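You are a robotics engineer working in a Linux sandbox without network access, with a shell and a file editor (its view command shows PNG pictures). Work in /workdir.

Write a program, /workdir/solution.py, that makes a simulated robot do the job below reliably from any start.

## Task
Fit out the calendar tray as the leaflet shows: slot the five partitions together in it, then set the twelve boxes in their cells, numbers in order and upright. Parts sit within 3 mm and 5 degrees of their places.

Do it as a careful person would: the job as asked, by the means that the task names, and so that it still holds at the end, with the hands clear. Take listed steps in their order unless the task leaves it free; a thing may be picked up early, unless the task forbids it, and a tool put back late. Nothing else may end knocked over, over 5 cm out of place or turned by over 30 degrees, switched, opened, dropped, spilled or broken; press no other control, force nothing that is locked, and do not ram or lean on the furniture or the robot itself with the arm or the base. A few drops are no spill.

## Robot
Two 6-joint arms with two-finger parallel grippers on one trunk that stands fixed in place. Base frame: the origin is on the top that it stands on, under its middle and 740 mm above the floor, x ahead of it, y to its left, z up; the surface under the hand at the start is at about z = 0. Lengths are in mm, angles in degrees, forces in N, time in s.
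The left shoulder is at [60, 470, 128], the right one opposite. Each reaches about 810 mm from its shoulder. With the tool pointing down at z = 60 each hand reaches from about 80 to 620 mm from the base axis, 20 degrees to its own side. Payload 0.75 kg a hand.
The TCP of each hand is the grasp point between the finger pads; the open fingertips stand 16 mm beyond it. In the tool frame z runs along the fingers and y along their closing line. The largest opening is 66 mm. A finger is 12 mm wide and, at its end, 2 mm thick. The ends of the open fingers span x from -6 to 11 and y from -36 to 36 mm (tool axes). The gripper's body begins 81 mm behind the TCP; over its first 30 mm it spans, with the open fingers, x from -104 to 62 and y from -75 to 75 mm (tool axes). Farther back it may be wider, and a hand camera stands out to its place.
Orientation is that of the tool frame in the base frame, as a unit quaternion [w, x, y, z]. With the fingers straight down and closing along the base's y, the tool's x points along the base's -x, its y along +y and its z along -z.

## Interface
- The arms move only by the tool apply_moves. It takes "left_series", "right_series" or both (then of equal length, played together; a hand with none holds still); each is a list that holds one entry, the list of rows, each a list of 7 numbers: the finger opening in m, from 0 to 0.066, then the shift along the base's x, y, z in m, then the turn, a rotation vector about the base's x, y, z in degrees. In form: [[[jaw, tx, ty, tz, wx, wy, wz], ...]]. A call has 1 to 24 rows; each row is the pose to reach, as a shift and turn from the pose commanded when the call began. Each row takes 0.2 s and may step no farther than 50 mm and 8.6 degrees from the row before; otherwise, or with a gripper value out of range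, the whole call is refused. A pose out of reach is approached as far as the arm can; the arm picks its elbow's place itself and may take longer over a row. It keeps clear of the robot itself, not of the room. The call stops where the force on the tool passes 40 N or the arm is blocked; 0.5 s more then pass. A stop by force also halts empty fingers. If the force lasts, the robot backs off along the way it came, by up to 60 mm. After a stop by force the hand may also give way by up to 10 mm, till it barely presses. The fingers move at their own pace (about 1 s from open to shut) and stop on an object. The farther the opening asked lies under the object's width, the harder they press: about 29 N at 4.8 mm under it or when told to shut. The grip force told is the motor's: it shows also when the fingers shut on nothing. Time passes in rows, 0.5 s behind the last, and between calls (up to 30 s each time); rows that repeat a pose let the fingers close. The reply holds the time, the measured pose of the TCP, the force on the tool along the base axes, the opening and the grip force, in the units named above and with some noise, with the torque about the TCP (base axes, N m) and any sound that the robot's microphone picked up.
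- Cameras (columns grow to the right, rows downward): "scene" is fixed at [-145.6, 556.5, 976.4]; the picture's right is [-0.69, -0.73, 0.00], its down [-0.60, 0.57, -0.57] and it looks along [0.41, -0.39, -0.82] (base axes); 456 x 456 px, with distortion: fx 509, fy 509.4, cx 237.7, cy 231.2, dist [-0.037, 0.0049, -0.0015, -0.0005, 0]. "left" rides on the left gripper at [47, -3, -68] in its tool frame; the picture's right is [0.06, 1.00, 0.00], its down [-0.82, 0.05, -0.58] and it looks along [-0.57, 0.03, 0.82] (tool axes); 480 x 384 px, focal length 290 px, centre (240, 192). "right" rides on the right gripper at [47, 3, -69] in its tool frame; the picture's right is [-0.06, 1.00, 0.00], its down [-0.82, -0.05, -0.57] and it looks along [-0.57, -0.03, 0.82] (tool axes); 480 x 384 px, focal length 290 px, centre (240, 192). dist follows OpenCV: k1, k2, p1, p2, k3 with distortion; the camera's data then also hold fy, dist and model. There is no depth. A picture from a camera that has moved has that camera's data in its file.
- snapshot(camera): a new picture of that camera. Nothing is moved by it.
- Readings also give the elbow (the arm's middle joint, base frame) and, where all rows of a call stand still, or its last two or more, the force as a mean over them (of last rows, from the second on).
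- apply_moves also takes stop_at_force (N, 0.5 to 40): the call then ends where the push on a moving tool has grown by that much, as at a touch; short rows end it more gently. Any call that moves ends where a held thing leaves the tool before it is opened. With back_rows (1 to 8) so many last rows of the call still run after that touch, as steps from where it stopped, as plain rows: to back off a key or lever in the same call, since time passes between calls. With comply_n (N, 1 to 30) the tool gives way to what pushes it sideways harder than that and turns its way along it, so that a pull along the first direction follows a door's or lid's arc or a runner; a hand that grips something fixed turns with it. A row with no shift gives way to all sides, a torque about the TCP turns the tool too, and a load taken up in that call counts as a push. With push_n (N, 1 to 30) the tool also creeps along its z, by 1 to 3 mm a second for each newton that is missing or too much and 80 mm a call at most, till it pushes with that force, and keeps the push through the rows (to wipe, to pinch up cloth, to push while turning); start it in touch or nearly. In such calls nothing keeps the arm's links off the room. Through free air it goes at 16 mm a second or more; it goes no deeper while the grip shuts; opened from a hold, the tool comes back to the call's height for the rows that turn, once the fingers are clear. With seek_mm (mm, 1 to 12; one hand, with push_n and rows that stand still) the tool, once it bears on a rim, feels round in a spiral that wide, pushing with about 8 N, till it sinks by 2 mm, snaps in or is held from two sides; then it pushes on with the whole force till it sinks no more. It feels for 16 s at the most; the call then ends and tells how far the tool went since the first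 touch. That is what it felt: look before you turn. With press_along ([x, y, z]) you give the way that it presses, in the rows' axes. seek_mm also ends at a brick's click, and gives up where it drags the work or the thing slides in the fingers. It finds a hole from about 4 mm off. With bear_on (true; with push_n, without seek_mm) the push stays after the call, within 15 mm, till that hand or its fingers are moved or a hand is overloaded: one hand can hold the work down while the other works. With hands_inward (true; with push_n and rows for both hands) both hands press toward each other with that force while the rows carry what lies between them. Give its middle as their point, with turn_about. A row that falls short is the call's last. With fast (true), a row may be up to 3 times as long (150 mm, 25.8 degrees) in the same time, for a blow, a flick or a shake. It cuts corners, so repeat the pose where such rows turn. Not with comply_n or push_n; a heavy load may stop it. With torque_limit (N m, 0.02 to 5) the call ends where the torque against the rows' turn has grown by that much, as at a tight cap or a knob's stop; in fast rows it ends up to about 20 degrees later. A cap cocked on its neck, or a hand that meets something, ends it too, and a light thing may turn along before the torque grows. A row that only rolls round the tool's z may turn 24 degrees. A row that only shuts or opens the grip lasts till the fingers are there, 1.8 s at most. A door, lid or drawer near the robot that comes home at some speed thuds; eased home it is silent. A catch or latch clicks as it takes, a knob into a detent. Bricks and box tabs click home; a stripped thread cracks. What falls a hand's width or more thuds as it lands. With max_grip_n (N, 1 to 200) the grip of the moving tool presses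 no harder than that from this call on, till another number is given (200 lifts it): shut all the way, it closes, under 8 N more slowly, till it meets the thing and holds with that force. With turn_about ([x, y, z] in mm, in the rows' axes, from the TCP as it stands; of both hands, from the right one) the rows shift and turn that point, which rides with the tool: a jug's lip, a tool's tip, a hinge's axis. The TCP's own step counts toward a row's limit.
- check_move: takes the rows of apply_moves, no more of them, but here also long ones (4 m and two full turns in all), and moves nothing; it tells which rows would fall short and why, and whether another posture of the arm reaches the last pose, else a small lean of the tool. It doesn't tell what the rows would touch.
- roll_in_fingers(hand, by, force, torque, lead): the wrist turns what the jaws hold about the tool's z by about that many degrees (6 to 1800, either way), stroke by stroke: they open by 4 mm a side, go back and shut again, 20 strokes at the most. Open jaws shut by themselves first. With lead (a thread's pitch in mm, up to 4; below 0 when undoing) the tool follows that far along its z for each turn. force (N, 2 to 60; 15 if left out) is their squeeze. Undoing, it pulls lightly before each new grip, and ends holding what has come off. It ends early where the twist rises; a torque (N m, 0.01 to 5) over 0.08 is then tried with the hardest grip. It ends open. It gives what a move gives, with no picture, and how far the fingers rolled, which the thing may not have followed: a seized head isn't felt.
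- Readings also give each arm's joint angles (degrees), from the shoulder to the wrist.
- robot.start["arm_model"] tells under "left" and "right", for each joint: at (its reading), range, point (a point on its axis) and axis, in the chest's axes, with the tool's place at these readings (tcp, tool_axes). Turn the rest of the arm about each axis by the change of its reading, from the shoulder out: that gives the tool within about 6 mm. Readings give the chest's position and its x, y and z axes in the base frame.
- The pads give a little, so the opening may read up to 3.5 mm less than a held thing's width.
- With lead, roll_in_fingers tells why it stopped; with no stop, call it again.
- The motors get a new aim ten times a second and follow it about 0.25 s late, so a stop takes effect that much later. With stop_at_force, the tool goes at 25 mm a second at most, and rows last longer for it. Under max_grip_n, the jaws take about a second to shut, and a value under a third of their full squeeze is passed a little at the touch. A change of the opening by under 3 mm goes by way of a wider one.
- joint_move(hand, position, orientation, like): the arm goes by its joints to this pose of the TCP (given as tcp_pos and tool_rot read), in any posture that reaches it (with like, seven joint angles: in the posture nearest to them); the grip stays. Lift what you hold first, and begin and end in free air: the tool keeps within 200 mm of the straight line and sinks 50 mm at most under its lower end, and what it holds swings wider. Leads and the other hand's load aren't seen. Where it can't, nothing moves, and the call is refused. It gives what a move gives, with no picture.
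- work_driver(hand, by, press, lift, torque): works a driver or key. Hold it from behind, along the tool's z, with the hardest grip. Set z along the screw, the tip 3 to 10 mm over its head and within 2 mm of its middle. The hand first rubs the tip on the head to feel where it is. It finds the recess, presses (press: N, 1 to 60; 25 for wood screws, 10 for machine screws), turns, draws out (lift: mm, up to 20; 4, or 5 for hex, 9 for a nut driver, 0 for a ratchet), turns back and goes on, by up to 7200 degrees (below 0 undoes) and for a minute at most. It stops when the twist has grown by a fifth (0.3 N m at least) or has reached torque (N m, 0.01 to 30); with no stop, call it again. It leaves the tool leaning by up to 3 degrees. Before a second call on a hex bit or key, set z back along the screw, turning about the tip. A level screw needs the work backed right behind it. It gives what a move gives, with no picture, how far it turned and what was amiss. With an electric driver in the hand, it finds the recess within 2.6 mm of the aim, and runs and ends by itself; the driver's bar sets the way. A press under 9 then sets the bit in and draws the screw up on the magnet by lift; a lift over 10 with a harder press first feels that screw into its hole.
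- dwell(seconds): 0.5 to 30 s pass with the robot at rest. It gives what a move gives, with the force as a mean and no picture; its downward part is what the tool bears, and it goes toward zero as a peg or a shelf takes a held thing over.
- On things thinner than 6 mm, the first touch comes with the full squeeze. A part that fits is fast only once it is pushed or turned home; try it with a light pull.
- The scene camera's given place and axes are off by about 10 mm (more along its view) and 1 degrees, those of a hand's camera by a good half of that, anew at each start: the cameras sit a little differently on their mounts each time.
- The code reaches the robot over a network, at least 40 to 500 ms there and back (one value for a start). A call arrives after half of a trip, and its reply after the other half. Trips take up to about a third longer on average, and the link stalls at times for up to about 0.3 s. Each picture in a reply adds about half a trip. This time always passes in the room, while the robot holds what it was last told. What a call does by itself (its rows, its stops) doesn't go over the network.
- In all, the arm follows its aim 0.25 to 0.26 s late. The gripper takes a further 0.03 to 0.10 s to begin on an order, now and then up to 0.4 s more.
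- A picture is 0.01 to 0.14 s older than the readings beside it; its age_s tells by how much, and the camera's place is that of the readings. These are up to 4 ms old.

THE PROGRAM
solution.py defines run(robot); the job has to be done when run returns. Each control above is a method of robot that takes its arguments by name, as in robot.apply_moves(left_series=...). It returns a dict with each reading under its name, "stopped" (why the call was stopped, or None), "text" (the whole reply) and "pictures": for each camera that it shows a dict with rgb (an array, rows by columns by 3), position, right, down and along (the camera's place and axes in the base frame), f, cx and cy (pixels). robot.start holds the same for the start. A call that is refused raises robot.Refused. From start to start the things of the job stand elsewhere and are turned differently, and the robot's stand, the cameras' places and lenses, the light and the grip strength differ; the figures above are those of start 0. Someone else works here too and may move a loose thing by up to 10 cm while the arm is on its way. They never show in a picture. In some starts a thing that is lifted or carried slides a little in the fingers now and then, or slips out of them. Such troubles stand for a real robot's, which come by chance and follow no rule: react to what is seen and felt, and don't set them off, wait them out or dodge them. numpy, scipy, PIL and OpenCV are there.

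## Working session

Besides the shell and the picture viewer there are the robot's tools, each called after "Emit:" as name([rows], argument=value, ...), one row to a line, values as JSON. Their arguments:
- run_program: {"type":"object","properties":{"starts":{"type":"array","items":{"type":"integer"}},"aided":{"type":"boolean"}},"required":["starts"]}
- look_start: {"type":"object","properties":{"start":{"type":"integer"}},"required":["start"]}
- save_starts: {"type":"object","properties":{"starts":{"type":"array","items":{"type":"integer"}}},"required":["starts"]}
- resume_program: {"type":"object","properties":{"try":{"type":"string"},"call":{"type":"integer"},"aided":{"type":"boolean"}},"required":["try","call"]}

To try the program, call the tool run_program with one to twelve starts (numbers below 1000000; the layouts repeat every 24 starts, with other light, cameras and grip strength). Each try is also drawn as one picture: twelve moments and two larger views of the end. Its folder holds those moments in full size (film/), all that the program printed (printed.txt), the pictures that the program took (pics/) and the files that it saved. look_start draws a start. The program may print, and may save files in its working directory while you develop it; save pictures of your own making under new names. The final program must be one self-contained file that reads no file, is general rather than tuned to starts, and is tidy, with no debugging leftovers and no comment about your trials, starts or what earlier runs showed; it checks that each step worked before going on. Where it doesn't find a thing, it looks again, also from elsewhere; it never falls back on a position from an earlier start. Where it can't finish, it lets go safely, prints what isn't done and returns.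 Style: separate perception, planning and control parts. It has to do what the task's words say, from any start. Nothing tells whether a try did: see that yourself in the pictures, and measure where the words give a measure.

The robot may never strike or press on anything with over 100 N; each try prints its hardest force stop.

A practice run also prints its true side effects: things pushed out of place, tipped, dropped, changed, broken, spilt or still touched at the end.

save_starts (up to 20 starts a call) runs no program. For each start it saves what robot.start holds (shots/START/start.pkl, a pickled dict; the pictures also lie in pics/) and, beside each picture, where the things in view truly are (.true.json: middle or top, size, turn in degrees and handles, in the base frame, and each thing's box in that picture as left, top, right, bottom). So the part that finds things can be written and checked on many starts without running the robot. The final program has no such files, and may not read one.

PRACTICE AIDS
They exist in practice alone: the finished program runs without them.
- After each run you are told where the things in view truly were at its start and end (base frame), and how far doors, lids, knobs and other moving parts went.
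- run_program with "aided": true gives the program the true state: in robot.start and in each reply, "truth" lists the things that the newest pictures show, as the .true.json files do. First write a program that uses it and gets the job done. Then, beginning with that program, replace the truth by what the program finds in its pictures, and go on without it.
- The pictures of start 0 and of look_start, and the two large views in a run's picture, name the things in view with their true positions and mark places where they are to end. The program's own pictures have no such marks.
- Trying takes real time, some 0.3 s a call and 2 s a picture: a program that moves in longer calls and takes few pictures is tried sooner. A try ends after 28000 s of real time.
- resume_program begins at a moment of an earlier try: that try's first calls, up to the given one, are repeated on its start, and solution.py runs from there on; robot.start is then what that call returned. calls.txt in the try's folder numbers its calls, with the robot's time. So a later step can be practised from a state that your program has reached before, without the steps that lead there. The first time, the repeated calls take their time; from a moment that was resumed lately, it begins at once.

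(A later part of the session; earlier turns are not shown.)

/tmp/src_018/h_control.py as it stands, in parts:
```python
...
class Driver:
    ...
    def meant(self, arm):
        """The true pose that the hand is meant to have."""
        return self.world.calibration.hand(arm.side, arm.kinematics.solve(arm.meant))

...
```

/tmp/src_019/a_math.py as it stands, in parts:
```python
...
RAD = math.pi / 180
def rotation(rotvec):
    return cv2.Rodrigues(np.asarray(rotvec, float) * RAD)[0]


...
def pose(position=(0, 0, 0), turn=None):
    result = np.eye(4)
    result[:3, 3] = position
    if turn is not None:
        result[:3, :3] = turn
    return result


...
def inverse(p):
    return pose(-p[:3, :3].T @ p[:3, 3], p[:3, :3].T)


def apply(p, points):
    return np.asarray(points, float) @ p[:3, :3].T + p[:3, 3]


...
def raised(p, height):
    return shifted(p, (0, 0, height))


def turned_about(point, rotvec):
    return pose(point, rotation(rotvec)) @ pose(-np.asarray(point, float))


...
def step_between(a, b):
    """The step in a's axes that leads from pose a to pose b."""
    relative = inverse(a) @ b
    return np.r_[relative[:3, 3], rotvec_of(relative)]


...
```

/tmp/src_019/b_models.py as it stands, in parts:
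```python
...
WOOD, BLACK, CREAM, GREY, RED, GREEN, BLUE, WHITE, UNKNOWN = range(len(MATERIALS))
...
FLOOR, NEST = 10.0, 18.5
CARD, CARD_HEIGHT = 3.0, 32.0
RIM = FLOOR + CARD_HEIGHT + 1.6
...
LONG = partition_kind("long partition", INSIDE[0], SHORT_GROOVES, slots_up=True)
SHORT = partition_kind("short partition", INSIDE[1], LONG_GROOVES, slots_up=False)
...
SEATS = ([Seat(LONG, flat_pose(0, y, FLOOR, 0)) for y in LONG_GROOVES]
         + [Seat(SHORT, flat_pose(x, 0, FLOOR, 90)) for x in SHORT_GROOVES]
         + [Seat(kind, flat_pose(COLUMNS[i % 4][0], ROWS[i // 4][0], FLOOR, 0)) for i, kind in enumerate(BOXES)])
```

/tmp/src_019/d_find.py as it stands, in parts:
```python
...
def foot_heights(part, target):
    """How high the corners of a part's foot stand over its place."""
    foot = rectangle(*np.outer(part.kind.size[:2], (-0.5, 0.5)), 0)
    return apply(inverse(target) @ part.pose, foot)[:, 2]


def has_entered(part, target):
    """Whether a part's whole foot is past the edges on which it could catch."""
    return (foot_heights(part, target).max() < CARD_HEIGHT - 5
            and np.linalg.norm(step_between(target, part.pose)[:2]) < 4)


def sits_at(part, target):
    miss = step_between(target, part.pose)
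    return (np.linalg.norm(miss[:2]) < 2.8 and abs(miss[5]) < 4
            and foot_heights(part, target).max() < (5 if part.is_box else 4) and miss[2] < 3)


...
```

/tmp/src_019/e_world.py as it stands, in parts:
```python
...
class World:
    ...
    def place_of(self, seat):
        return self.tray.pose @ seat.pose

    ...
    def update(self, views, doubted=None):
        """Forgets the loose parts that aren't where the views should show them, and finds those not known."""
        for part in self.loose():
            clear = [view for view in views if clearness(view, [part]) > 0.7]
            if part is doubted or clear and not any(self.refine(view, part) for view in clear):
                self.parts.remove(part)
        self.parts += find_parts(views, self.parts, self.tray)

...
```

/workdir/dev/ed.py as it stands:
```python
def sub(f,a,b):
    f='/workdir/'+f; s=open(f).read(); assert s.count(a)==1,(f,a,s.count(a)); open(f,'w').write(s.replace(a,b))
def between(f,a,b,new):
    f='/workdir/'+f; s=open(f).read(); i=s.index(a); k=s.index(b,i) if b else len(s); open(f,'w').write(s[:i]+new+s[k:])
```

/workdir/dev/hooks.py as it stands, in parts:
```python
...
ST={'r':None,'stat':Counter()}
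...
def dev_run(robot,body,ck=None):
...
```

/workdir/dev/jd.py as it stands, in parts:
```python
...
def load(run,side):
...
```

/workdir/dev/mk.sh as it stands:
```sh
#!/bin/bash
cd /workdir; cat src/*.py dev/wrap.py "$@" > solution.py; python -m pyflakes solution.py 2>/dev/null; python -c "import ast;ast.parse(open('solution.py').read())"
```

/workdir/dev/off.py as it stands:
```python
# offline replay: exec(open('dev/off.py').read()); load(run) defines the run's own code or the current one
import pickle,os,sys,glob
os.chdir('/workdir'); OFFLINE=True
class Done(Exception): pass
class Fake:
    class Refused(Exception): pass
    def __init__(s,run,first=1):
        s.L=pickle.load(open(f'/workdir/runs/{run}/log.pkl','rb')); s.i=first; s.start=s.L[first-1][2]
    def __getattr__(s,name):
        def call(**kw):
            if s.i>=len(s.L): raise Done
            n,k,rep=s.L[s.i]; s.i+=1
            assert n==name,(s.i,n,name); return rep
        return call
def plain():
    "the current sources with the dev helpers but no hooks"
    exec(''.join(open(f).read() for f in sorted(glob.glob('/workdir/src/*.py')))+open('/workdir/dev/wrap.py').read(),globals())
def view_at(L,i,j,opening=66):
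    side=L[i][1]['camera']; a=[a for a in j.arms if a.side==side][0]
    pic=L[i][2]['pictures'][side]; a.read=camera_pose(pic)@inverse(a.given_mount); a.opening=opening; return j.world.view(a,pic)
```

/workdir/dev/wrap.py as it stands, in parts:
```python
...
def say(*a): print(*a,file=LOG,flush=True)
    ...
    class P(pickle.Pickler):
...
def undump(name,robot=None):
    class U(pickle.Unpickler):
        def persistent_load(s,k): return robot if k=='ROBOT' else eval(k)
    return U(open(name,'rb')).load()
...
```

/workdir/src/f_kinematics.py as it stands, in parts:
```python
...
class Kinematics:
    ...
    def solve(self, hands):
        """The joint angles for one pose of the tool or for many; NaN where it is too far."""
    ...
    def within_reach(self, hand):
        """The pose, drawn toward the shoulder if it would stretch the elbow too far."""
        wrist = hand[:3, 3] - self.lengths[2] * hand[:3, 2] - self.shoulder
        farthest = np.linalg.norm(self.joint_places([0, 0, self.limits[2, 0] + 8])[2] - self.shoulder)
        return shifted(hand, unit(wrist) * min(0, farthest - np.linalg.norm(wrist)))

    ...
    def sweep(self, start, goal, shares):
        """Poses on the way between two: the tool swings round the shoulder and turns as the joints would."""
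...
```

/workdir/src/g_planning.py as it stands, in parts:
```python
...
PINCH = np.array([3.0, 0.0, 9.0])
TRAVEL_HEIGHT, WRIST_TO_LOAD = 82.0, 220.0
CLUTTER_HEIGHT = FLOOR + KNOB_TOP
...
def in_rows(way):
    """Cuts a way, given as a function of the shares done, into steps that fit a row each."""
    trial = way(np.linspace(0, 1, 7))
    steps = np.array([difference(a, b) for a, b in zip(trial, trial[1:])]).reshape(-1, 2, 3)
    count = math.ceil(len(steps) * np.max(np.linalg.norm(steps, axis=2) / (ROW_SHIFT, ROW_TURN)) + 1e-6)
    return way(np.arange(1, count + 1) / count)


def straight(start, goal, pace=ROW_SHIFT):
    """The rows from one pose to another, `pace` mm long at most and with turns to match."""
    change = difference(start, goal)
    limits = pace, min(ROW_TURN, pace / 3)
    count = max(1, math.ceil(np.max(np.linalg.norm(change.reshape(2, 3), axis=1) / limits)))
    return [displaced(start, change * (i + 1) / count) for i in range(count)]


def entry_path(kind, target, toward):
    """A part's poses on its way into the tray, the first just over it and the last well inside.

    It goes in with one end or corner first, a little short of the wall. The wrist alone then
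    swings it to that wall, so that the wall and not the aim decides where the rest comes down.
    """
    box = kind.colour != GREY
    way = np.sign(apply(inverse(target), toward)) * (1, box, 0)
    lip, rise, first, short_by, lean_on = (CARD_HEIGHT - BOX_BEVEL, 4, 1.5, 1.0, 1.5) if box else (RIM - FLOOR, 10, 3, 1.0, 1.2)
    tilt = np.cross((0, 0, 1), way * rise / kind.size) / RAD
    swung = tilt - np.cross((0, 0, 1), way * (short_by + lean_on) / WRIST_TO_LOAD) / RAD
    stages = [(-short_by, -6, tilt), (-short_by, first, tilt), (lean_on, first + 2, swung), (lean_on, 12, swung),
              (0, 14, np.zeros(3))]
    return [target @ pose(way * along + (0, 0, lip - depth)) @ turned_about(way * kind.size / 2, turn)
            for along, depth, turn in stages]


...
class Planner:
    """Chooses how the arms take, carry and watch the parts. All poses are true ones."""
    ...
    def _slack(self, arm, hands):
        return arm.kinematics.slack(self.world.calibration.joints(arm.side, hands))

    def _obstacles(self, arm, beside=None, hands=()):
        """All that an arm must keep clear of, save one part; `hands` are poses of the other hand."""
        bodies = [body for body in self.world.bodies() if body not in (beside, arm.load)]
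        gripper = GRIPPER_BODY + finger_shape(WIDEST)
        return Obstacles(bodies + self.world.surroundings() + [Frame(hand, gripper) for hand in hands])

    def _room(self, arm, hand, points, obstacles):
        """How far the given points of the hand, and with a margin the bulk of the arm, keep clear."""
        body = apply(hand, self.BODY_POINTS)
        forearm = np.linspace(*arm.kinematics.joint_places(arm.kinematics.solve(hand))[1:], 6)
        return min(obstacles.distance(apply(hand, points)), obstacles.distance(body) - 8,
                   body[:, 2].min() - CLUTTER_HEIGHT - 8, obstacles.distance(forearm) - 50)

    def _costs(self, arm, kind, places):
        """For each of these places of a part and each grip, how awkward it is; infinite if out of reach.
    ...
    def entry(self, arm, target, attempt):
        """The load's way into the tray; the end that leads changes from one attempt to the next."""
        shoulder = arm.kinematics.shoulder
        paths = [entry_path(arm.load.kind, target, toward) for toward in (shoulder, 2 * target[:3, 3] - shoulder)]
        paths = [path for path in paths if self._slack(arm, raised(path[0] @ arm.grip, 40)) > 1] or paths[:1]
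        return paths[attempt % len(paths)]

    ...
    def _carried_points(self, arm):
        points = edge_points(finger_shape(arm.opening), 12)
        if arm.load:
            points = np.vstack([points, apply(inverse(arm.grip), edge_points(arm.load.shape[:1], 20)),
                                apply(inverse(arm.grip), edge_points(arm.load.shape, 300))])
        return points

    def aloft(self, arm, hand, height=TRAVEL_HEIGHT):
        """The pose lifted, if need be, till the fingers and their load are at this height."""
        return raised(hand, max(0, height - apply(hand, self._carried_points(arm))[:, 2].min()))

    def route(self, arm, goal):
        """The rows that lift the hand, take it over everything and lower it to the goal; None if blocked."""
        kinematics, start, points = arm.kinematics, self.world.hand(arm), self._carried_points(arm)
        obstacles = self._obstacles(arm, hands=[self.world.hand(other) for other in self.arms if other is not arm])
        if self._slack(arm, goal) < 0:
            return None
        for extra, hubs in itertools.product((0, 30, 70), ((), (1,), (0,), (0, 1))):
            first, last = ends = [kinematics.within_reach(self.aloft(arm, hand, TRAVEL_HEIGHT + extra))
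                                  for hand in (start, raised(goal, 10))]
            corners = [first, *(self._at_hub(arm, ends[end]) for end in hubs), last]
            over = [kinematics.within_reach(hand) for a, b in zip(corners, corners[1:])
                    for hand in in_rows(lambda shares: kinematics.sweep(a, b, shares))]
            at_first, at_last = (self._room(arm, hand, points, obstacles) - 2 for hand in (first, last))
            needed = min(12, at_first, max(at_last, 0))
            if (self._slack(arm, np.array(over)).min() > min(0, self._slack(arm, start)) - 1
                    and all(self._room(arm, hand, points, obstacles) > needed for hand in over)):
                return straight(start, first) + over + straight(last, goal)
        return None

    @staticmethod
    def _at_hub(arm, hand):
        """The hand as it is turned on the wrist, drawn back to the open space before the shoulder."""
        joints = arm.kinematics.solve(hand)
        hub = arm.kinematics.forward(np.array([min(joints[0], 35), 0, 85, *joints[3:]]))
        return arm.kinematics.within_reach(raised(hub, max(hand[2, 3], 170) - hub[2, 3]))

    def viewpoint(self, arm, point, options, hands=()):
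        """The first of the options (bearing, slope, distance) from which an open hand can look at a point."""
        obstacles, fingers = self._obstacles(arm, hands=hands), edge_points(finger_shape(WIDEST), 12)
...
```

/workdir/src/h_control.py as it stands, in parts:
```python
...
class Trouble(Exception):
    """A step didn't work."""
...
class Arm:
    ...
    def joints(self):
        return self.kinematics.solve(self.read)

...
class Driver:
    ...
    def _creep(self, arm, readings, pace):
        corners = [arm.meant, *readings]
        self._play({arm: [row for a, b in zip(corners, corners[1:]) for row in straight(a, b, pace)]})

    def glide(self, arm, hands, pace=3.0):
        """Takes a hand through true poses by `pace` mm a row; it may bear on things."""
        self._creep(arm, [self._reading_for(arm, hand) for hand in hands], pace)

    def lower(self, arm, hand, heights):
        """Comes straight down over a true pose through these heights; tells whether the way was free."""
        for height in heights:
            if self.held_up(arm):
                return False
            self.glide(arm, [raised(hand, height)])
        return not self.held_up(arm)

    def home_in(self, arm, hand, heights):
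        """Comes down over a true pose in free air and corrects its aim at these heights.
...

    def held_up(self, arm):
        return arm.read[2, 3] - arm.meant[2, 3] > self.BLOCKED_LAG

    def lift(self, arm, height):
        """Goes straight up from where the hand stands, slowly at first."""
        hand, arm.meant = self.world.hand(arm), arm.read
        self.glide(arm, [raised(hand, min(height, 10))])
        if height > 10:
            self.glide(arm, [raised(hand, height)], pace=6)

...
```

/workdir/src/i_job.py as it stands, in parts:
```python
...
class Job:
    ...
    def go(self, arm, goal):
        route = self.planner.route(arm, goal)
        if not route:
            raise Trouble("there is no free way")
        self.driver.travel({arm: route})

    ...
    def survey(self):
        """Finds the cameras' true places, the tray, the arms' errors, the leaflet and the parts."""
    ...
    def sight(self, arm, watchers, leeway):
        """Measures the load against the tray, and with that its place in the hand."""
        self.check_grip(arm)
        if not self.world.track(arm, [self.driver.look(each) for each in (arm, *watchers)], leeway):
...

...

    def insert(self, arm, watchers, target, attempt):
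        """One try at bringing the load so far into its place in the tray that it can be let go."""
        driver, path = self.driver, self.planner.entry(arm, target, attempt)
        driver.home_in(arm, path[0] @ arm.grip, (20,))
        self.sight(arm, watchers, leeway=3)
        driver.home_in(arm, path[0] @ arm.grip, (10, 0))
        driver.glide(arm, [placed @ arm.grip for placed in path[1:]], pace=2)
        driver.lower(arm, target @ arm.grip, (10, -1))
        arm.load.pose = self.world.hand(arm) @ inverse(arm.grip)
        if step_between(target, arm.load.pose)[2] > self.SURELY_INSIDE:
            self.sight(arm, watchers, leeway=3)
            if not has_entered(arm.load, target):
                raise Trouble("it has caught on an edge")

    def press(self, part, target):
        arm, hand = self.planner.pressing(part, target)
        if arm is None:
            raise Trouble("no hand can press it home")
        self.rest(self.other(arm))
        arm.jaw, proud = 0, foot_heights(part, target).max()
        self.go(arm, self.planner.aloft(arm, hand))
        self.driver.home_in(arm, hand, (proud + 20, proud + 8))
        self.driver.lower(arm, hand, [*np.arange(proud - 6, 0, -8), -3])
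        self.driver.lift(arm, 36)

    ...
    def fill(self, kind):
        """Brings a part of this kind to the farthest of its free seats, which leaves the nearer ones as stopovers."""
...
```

```bash
cd /workdir && python - <<'E'
exec(open('dev/ed.py').read())
between('src/g_planning.py','    def route(self','    @staticmethod\n    def _at_hub','''    def _ways(self, arm, start, goal):
        """Ways over everything between two poses, the plainest first."""
        kinematics = arm.kinematics
        for extra, hubs in itertools.product((0, 30, 70), ((), (1,), (0,), (0, 1))):
            ends = [kinematics.within_reach(self.aloft(arm, hand, TRAVEL_HEIGHT + extra))
                    for hand in (start, raised(goal, 10))]
            corners = [ends[0], *(self._at_hub(arm, ends[end]) for end in hubs), ends[1]]
            way = ends[:1] + [kinematics.within_reach(hand) for a, b in zip(corners, corners[1:])
                              for hand in in_rows(lambda shares: kinematics.sweep(a, b, shares))]
            if self._slack(arm, np.array(way)).min() > min(0, self._slack(arm, start)) - 1:
                yield way

    def route(self, arm, goal):
        """The rows that lift the hand, take it over everything and lower it to the goal; None if blocked."""
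        if self._slack(arm, goal) < 0:
            return None
        start, points = self.world.hand(arm), self._carried_points(arm)
        obstacles = self._obstacles(arm, hands=[self.world.hand(other) for other in self.arms if other is not arm])
        for margin in (12, 4):
            for way in self._ways(arm, start, goal):
                at_first, at_last = (self._room(arm, hand, points, obstacles) - 2 for hand in (way[0], way[-1]))
                if all(self._room(arm, hand, points, obstacles) > min(margin, at_first, max(at_last, 0)) for hand in way):
                    return straight(start, way[0]) + way[1:] + straight(way[-1], goal)
        return None

''')
between('src/i_job.py','    def insert(self','    def press(self','''    def insert(self, arm, watchers, target, attempt):
        """One try at bringing the load so far into its place in the tray that it can be let go."""
        driver, part, path = self.driver, arm.load, self.planner.entry(arm, target, attempt)
        driver.home_in(arm, path[0] @ arm.grip, (20,))
        self.sight(arm, watchers, leeway=3)
        driver.home_in(arm, path[0] @ arm.grip, (10, 0))
        driver.glide(arm, [placed @ arm.grip for placed in path[1:]], pace=2)
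        if not part.is_box:
            driver.make_up_depth(arm)
            self.check_entry(arm, watchers, target)
        driver.lower(arm, target @ arm.grip, (10, -1))
        part.pose = self.world.hand(arm) @ inverse(arm.grip)
        if step_between(target, part.pose)[2] > self.SURELY_INSIDE:
            self.check_entry(arm, watchers, target)

    def check_entry(self, arm, watchers, target):
        """Looks whether the load has entered; if not, turns it level, so that it won't wedge on its way out."""
        self.sight(arm, watchers, leeway=3)
        if not has_entered(arm.load, target):
            self.driver.glide(arm, [raised(target, foot_heights(arm.load, target).max() + 1) @ arm.grip], pace=2)
            raise Trouble("it has caught on an edge")

''')
sub('src/h_control.py','    def held_up(self, arm):','''    def make_up_depth(self, arm):
        """Pushes on by as much as the hand has stayed over its aim."""
        lag = arm.read[2, 3] - arm.meant[2, 3]
        if lag > 1.5:
            self._creep(arm, [raised(arm.meant, -min(lag, 4))], pace=1)

    def held_up(self, arm):''')
between('src/d_find.py','def has_entered','def sits_at','''def has_entered(part, target):
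    """Whether a part's whole foot is past the edges on which it could catch."""
    return (foot_heights(part, target).max() < CARD_HEIGHT - (5 if part.is_box else 3)
            and np.linalg.norm(step_between(target, part.pose)[:2]) < 4)


''')
E
cat > dev/e11.py <<'E'
# entry variants with injected side offsets
EXP={'v':'A','off':0.}
_entry_path=entry_path
def entry_path(kind,target,toward):
    if kind.colour!=GREY: return _entry_path(kind,target,toward)
    way=np.sign(apply(inverse(target),toward))*(1,0,0); L=kind.size[0]; v=EXP['v']
    lip,rise,first,short_by,lean_on=RIM-FLOOR,10,3,1.0,1.2
    tilt=np.cross((0,0,1),way*rise/kind.size)/RAD
    swung=tilt-np.cross((0,0,1),way*(short_by+lean_on)/WRIST_TO_LOAD)/RAD
    sway=np.array([way[0]/WRIST_TO_LOAD,0,2/L])/RAD
    stages=[(-short_by,-6,tilt),(-short_by,first,tilt),(lean_on,first+2,swung)]
    if v=='A': stages+=[(lean_on,9,swung),(0.5,8.5,0*swung)]
    if v=='B': stages+=[(lean_on,5+10*(i+1)/7,swung+sway*1.4*(-1)**i*(i<6)) for i in range(7)]
    if v=='C': stages+=[(lean_on,5+4*(i+1)/7,swung*(1-(i+1)/7)+sway*1.4*(-1)**i*(i<6)) for i in range(7)]
    return [target@pose(way*along+(0,EXP['off'],lip-depth))@turned_about(way*kind.size/2,turn) for along,depth,turn in stages]
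_insert=Job.insert
@hook(Job,'check_entry')
def _(old,s,arm,watchers,target):
    if not EXP.get('on'): return old(s,arm,watchers,target)
    ok='+'
    try: old(s,arm,watchers,target)
    except Trouble as t: ok='-' if 'caught' in str(t) else '?'
    p=arm.load; ends=apply(inverse(target)@p.pose,[(-p.kind.size[0]/2,0,0),(p.kind.size[0]/2,0,0)])
    lead=np.sign(apply(inverse(target),arm.kinematics.shoulder))[0]*(-1)**EXP['att']
    if lead>0: ends=ends[::-1]
    say('TRIAL',p.kind.name[0],arm.side[0],EXP['v'],EXP['off'],EXP['att'],ok,'x %.1f'%(lead*ends[:,0].mean()),'lead y %.1f z %.1f trail y %.1f z %.1f'%tuple(ends[:,1:].ravel()),'J3 %d'%arm.joints[2])
    ST['stat'][EXP['v']+ok]+=1
    if ok=='+': s.driver.glide(arm,[raised(target,foot_heights(p,target).max()+1)@arm.grip],pace=2)
    raise Trouble('trial')
RNG=np.random.default_rng()
def insert(s,arm,watchers,target,attempt):
    if attempt==0 and not arm.load.is_box:
        for v in RNG.permutation(list('ABCABC')):
            EXP.update(v=str(v),off=float(RNG.choice([-1.2,0,1.2])),att=int(RNG.integers(2)),on=True)
            try: _insert(s,arm,watchers,target,EXP['att'])
            except Trouble as t:
                if 'trial' not in str(t): raise
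            finally: EXP['on']=False
            s.driver.lift(arm,(target@arm.grip)[2,3]+70-s.world.hand(arm)[2,3])
    EXP.update(v='C',off=0.)
    _insert(s,arm,watchers,target,attempt)
Job.insert=insert
def body(j):
    j.survey()
    for kind in (LONG,LONG,SHORT,SHORT): j.fill(kind)
def run(robot): dev_run(robot,body)
E
dev/mk.sh dev/hooks.py dev/e11.py; python - <<'E'
exec(open('/workdir/dev/off.py').read()); plain()
hook=lambda *a:(lambda f:f)
exec(open('dev/e11.py').read())
n,j=undump('runs/019_start13/ck_survey.pkl'); P=Planner(j.arms,j.world); a=j.arms[0]; t=j.world.place_of(SEATS[0]); g=P.grips[LONG].hands
c=P._costs(a,LONG,[t])[0]; g=g[c.argmin()]
for v in 'BC':
    EXP['v']=v
    print(np.array([np.r_[a.kinematics.solve(p@g),step_between(t,p)] for p in entry_path(LONG,t,a.kinematics.shoulder)]))
E
```

```text
[[ 55.93  37.59  64.3   10.87  63.74 142.5    0.89  -0.    44.6    0.    -2.63  -0.  ]
 [ 55.93  38.05  65.24  11.    62.37 142.2    0.89   0.    35.6    0.    -2.63  -0.  ]
 [ 55.93  38.18  65.49  10.64  62.45 142.3   -1.27  -0.    32.51   0.    -2.06  -0.  ]
 [ 55.75  38.5   65.19  10.82  62.55 142.85  -1.28   1.41  31.08  -0.36  -2.06   0.74]
 [ 56.11  38.08  66.22  10.53  61.7  141.62  -1.28  -1.41  29.65   0.36  -2.06  -0.74]
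 [ 55.75  38.66  65.46  10.87  62.12 142.76  -1.28   1.41  28.22  -0.36  -2.06   0.74]
 [ 56.11  38.25  66.49  10.57  61.28 141.53  -1.28  -1.41  26.79   0.36  -2.06  -0.74]
 [ 55.75  38.82  65.73  10.91  61.7  142.67  -1.28   1.41  25.36  -0.36  -2.06   0.74]
 [ 56.11  38.42  66.75  10.61  60.85 141.44  -1.28  -1.41  23.93   0.36  -2.06  -0.74]
 [ 55.93  38.75  66.43  10.79  60.96 141.98  -1.27   0.    22.51   0.    -2.06  -0.  ]]
[[ 55.93  37.59  64.3   10.87  63.74 142.5    0.89  -0.    44.6    0.    -2.63  -0.  ]
 [ 55.93  38.05  65.24  11.    62.37 142.2    0.89   0.    35.6    0.    -2.63  -0.  ]
 [ 55.93  38.18  65.49  10.64  62.45 142.3   -1.27  -0.    32.51   0.    -2.06  -0.  ]
 [ 55.82  38.68  64.75  10.58  63.03 143.07  -1.26   1.41  31.37  -0.36  -1.76   0.74]
 [ 56.25  38.43  65.36  10.03  62.65 142.06  -1.24  -1.41  30.25   0.36  -1.47  -0.74]
 [ 55.95  39.19  64.15  10.14  63.57 143.41  -1.23   1.41  29.12  -0.36  -1.17   0.74]
 [ 56.39  38.93  64.77   9.59  63.18 142.4   -1.22  -1.41  27.99   0.36  -0.88  -0.74]
 [ 56.09  39.7   63.54   9.71  64.11 143.75  -1.21   1.4   26.86  -0.36  -0.59   0.74]
 [ 56.52  39.44  64.17   9.16  63.72 142.74  -1.21  -1.4   25.73   0.36  -0.29  -0.74]
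 [ 56.4   39.96  63.39   9.11  64.32 143.49  -1.2    0.    24.6    0.     0.     0.  ]]
```

```bash
cd /workdir && sed -i 's|sway=np.array(\[way\[0\]/|sway=np.array([-way[0]/|' dev/e11.py && dev/mk.sh dev/hooks.py dev/e11.py; python - <<'E'
exec(open('/workdir/dev/off.py').read()); plain()
hook=lambda *a:(lambda f:f)
exec(open('dev/e11.py').read())
n,j=undump('runs/019_start13/ck_survey.pkl'); P=Planner(j.arms,j.world); a=j.arms[0]; t=j.world.place_of(SEATS[0]); g=P.grips[LONG].hands
c=P._costs(a,LONG,[t])[0]; g=g[c.argmin()]
for v in 'BC':
    EXP['v']=v
    print(np.array([np.r_[a.kinematics.solve(p@g),step_between(t,p)] for p in entry_path(LONG,t,a.kinematics.shoulder)])[2:8])
E
```

```text
[[ 55.93  38.18  65.49  10.64  62.45 142.3   -1.27  -0.    32.51   0.    -2.06  -0.  ]
 [ 56.    38.16  65.8   10.15  61.81 143.16  -1.28   1.39  31.08   0.36  -2.06   0.74]
 [ 55.86  38.43  65.6   11.19  62.45 141.32  -1.28  -1.39  29.66  -0.36  -2.06  -0.74]
 [ 56.    38.32  66.07  10.2   61.39 143.07  -1.28   1.39  28.23   0.36  -2.06   0.74]
 [ 55.86  38.59  65.87  11.23  62.03 141.22  -1.28  -1.39  26.8   -0.36  -2.06  -0.74]
 [ 56.    38.49  66.34  10.24  60.96 142.98  -1.28   1.39  25.37   0.36  -2.06   0.74]]
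[[ 55.93  38.18  65.49  10.64  62.45 142.3   -1.27  -0.    32.51   0.    -2.06  -0.  ]
 [ 56.07  38.33  65.37   9.91  62.29 143.38  -1.26   1.39  31.38   0.36  -1.76   0.74]
 [ 56.    38.77  64.73  10.69  63.4  141.77  -1.24  -1.39  30.25  -0.36  -1.47  -0.74]
 [ 56.2   38.84  64.77   9.47  62.83 143.72  -1.23   1.39  29.12   0.36  -1.17   0.74]
 [ 56.14  39.28  64.14  10.25  63.93 142.11  -1.22  -1.39  27.99  -0.36  -0.88  -0.74]
 [ 56.33  39.35  64.17   9.04  63.37 144.05  -1.21   1.4   26.86   0.36  -0.59   0.74]]
```

```bash
cd /workdir && python - <<'E'
exec(open('dev/ed.py').read())
sub('src/g_planning.py','TRAVEL_HEIGHT, WRIST_TO_LOAD = 82.0, 220.0','TRAVEL_HEIGHT = 82.0')
sub('src/g_planning.py','def entry_path(kind, target, toward):','def entry_path(kind, target, toward, wrist):')
sub('src/g_planning.py','(short_by + lean_on) / WRIST_TO_LOAD)','(short_by + lean_on) / wrist[2])')
sub('src/g_planning.py','''        shoulder = arm.kinematics.shoulder
        paths = [entry_path(arm.load.kind, target, toward) for toward in (shoulder, 2 * target[:3, 3] - shoulder)]''','''        shoulder, wrist = arm.kinematics.shoulder, apply(arm.grip, (0, 0, -arm.kinematics.lengths[2]))
        paths = [entry_path(arm.load.kind, target, toward, wrist) for toward in (shoulder, 2 * target[:3, 3] - shoulder)]''')
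sub('dev/e11.py','def entry_path(kind,target,toward):','def entry_path(kind,target,toward,wrist):')
sub('dev/e11.py','_entry_path(kind,target,toward)','_entry_path(kind,target,toward,wrist)')
sub('dev/e11.py','lean_on)/WRIST_TO_LOAD)','lean_on)/wrist[2])')
sub('dev/e11.py','sway=np.array([-way[0]/WRIST_TO_LOAD,0,2/L])/RAD','axis=rotation(swung)@(wrist-way*kind.size/2); sway=axis/axis[2]*2/L/RAD')
E
dev/mk.sh dev/hooks.py dev/e11.py; python - <<'E'
exec(open('/workdir/dev/off.py').read()); plain()
hook=lambda *a:(lambda f:f)
exec(open('dev/e11.py').read())
n,j=undump('runs/019_start13/ck_survey.pkl'); P=Planner(j.arms,j.world); a=j.arms[0]; t=j.world.place_of(SEATS[0]); g=P.grips[LONG].hands
c=P._costs(a,LONG,[t])[0]; g=g[c.argmin()]; w=apply(g,(0,0,-a.kinematics.lengths[2])); print(w)
for v in 'B':
    EXP['v']=v
    print(np.array([np.r_[a.kinematics.solve(p@g),step_between(t,p)] for p in entry_path(LONG,t,a.kinematics.shoulder,w)])[:8])
E
```

```text
[-56.92   0.   215.83]
[[ 55.93  37.59  64.3   10.87  63.74 142.5    0.89  -0.    44.6    0.    -2.63  -0.  ]
 [ 55.93  38.05  65.24  11.    62.37 142.2    0.89   0.    35.6    0.    -2.63  -0.  ]
 [ 55.94  38.18  65.48  10.63  62.46 142.31  -1.27  -0.    32.49   0.    -2.04  -0.  ]
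 [ 55.93  38.27  65.61  10.34  62.04 143.07  -1.28   1.39  31.06   0.15  -2.04   0.74]
 [ 55.94  38.34  65.77  10.98  62.24 141.41  -1.28  -1.39  29.63  -0.15  -2.04  -0.74]
 [ 55.93  38.43  65.88  10.39  61.62 142.98  -1.28   1.39  28.2    0.15  -2.04   0.74]
 [ 55.94  38.5   66.04  11.03  61.82 141.32  -1.28  -1.39  26.78  -0.15  -2.04  -0.74]
 [ 55.93  38.59  66.15  10.43  61.19 142.9   -1.28   1.39  25.35   0.15  -2.04   0.74]]
```

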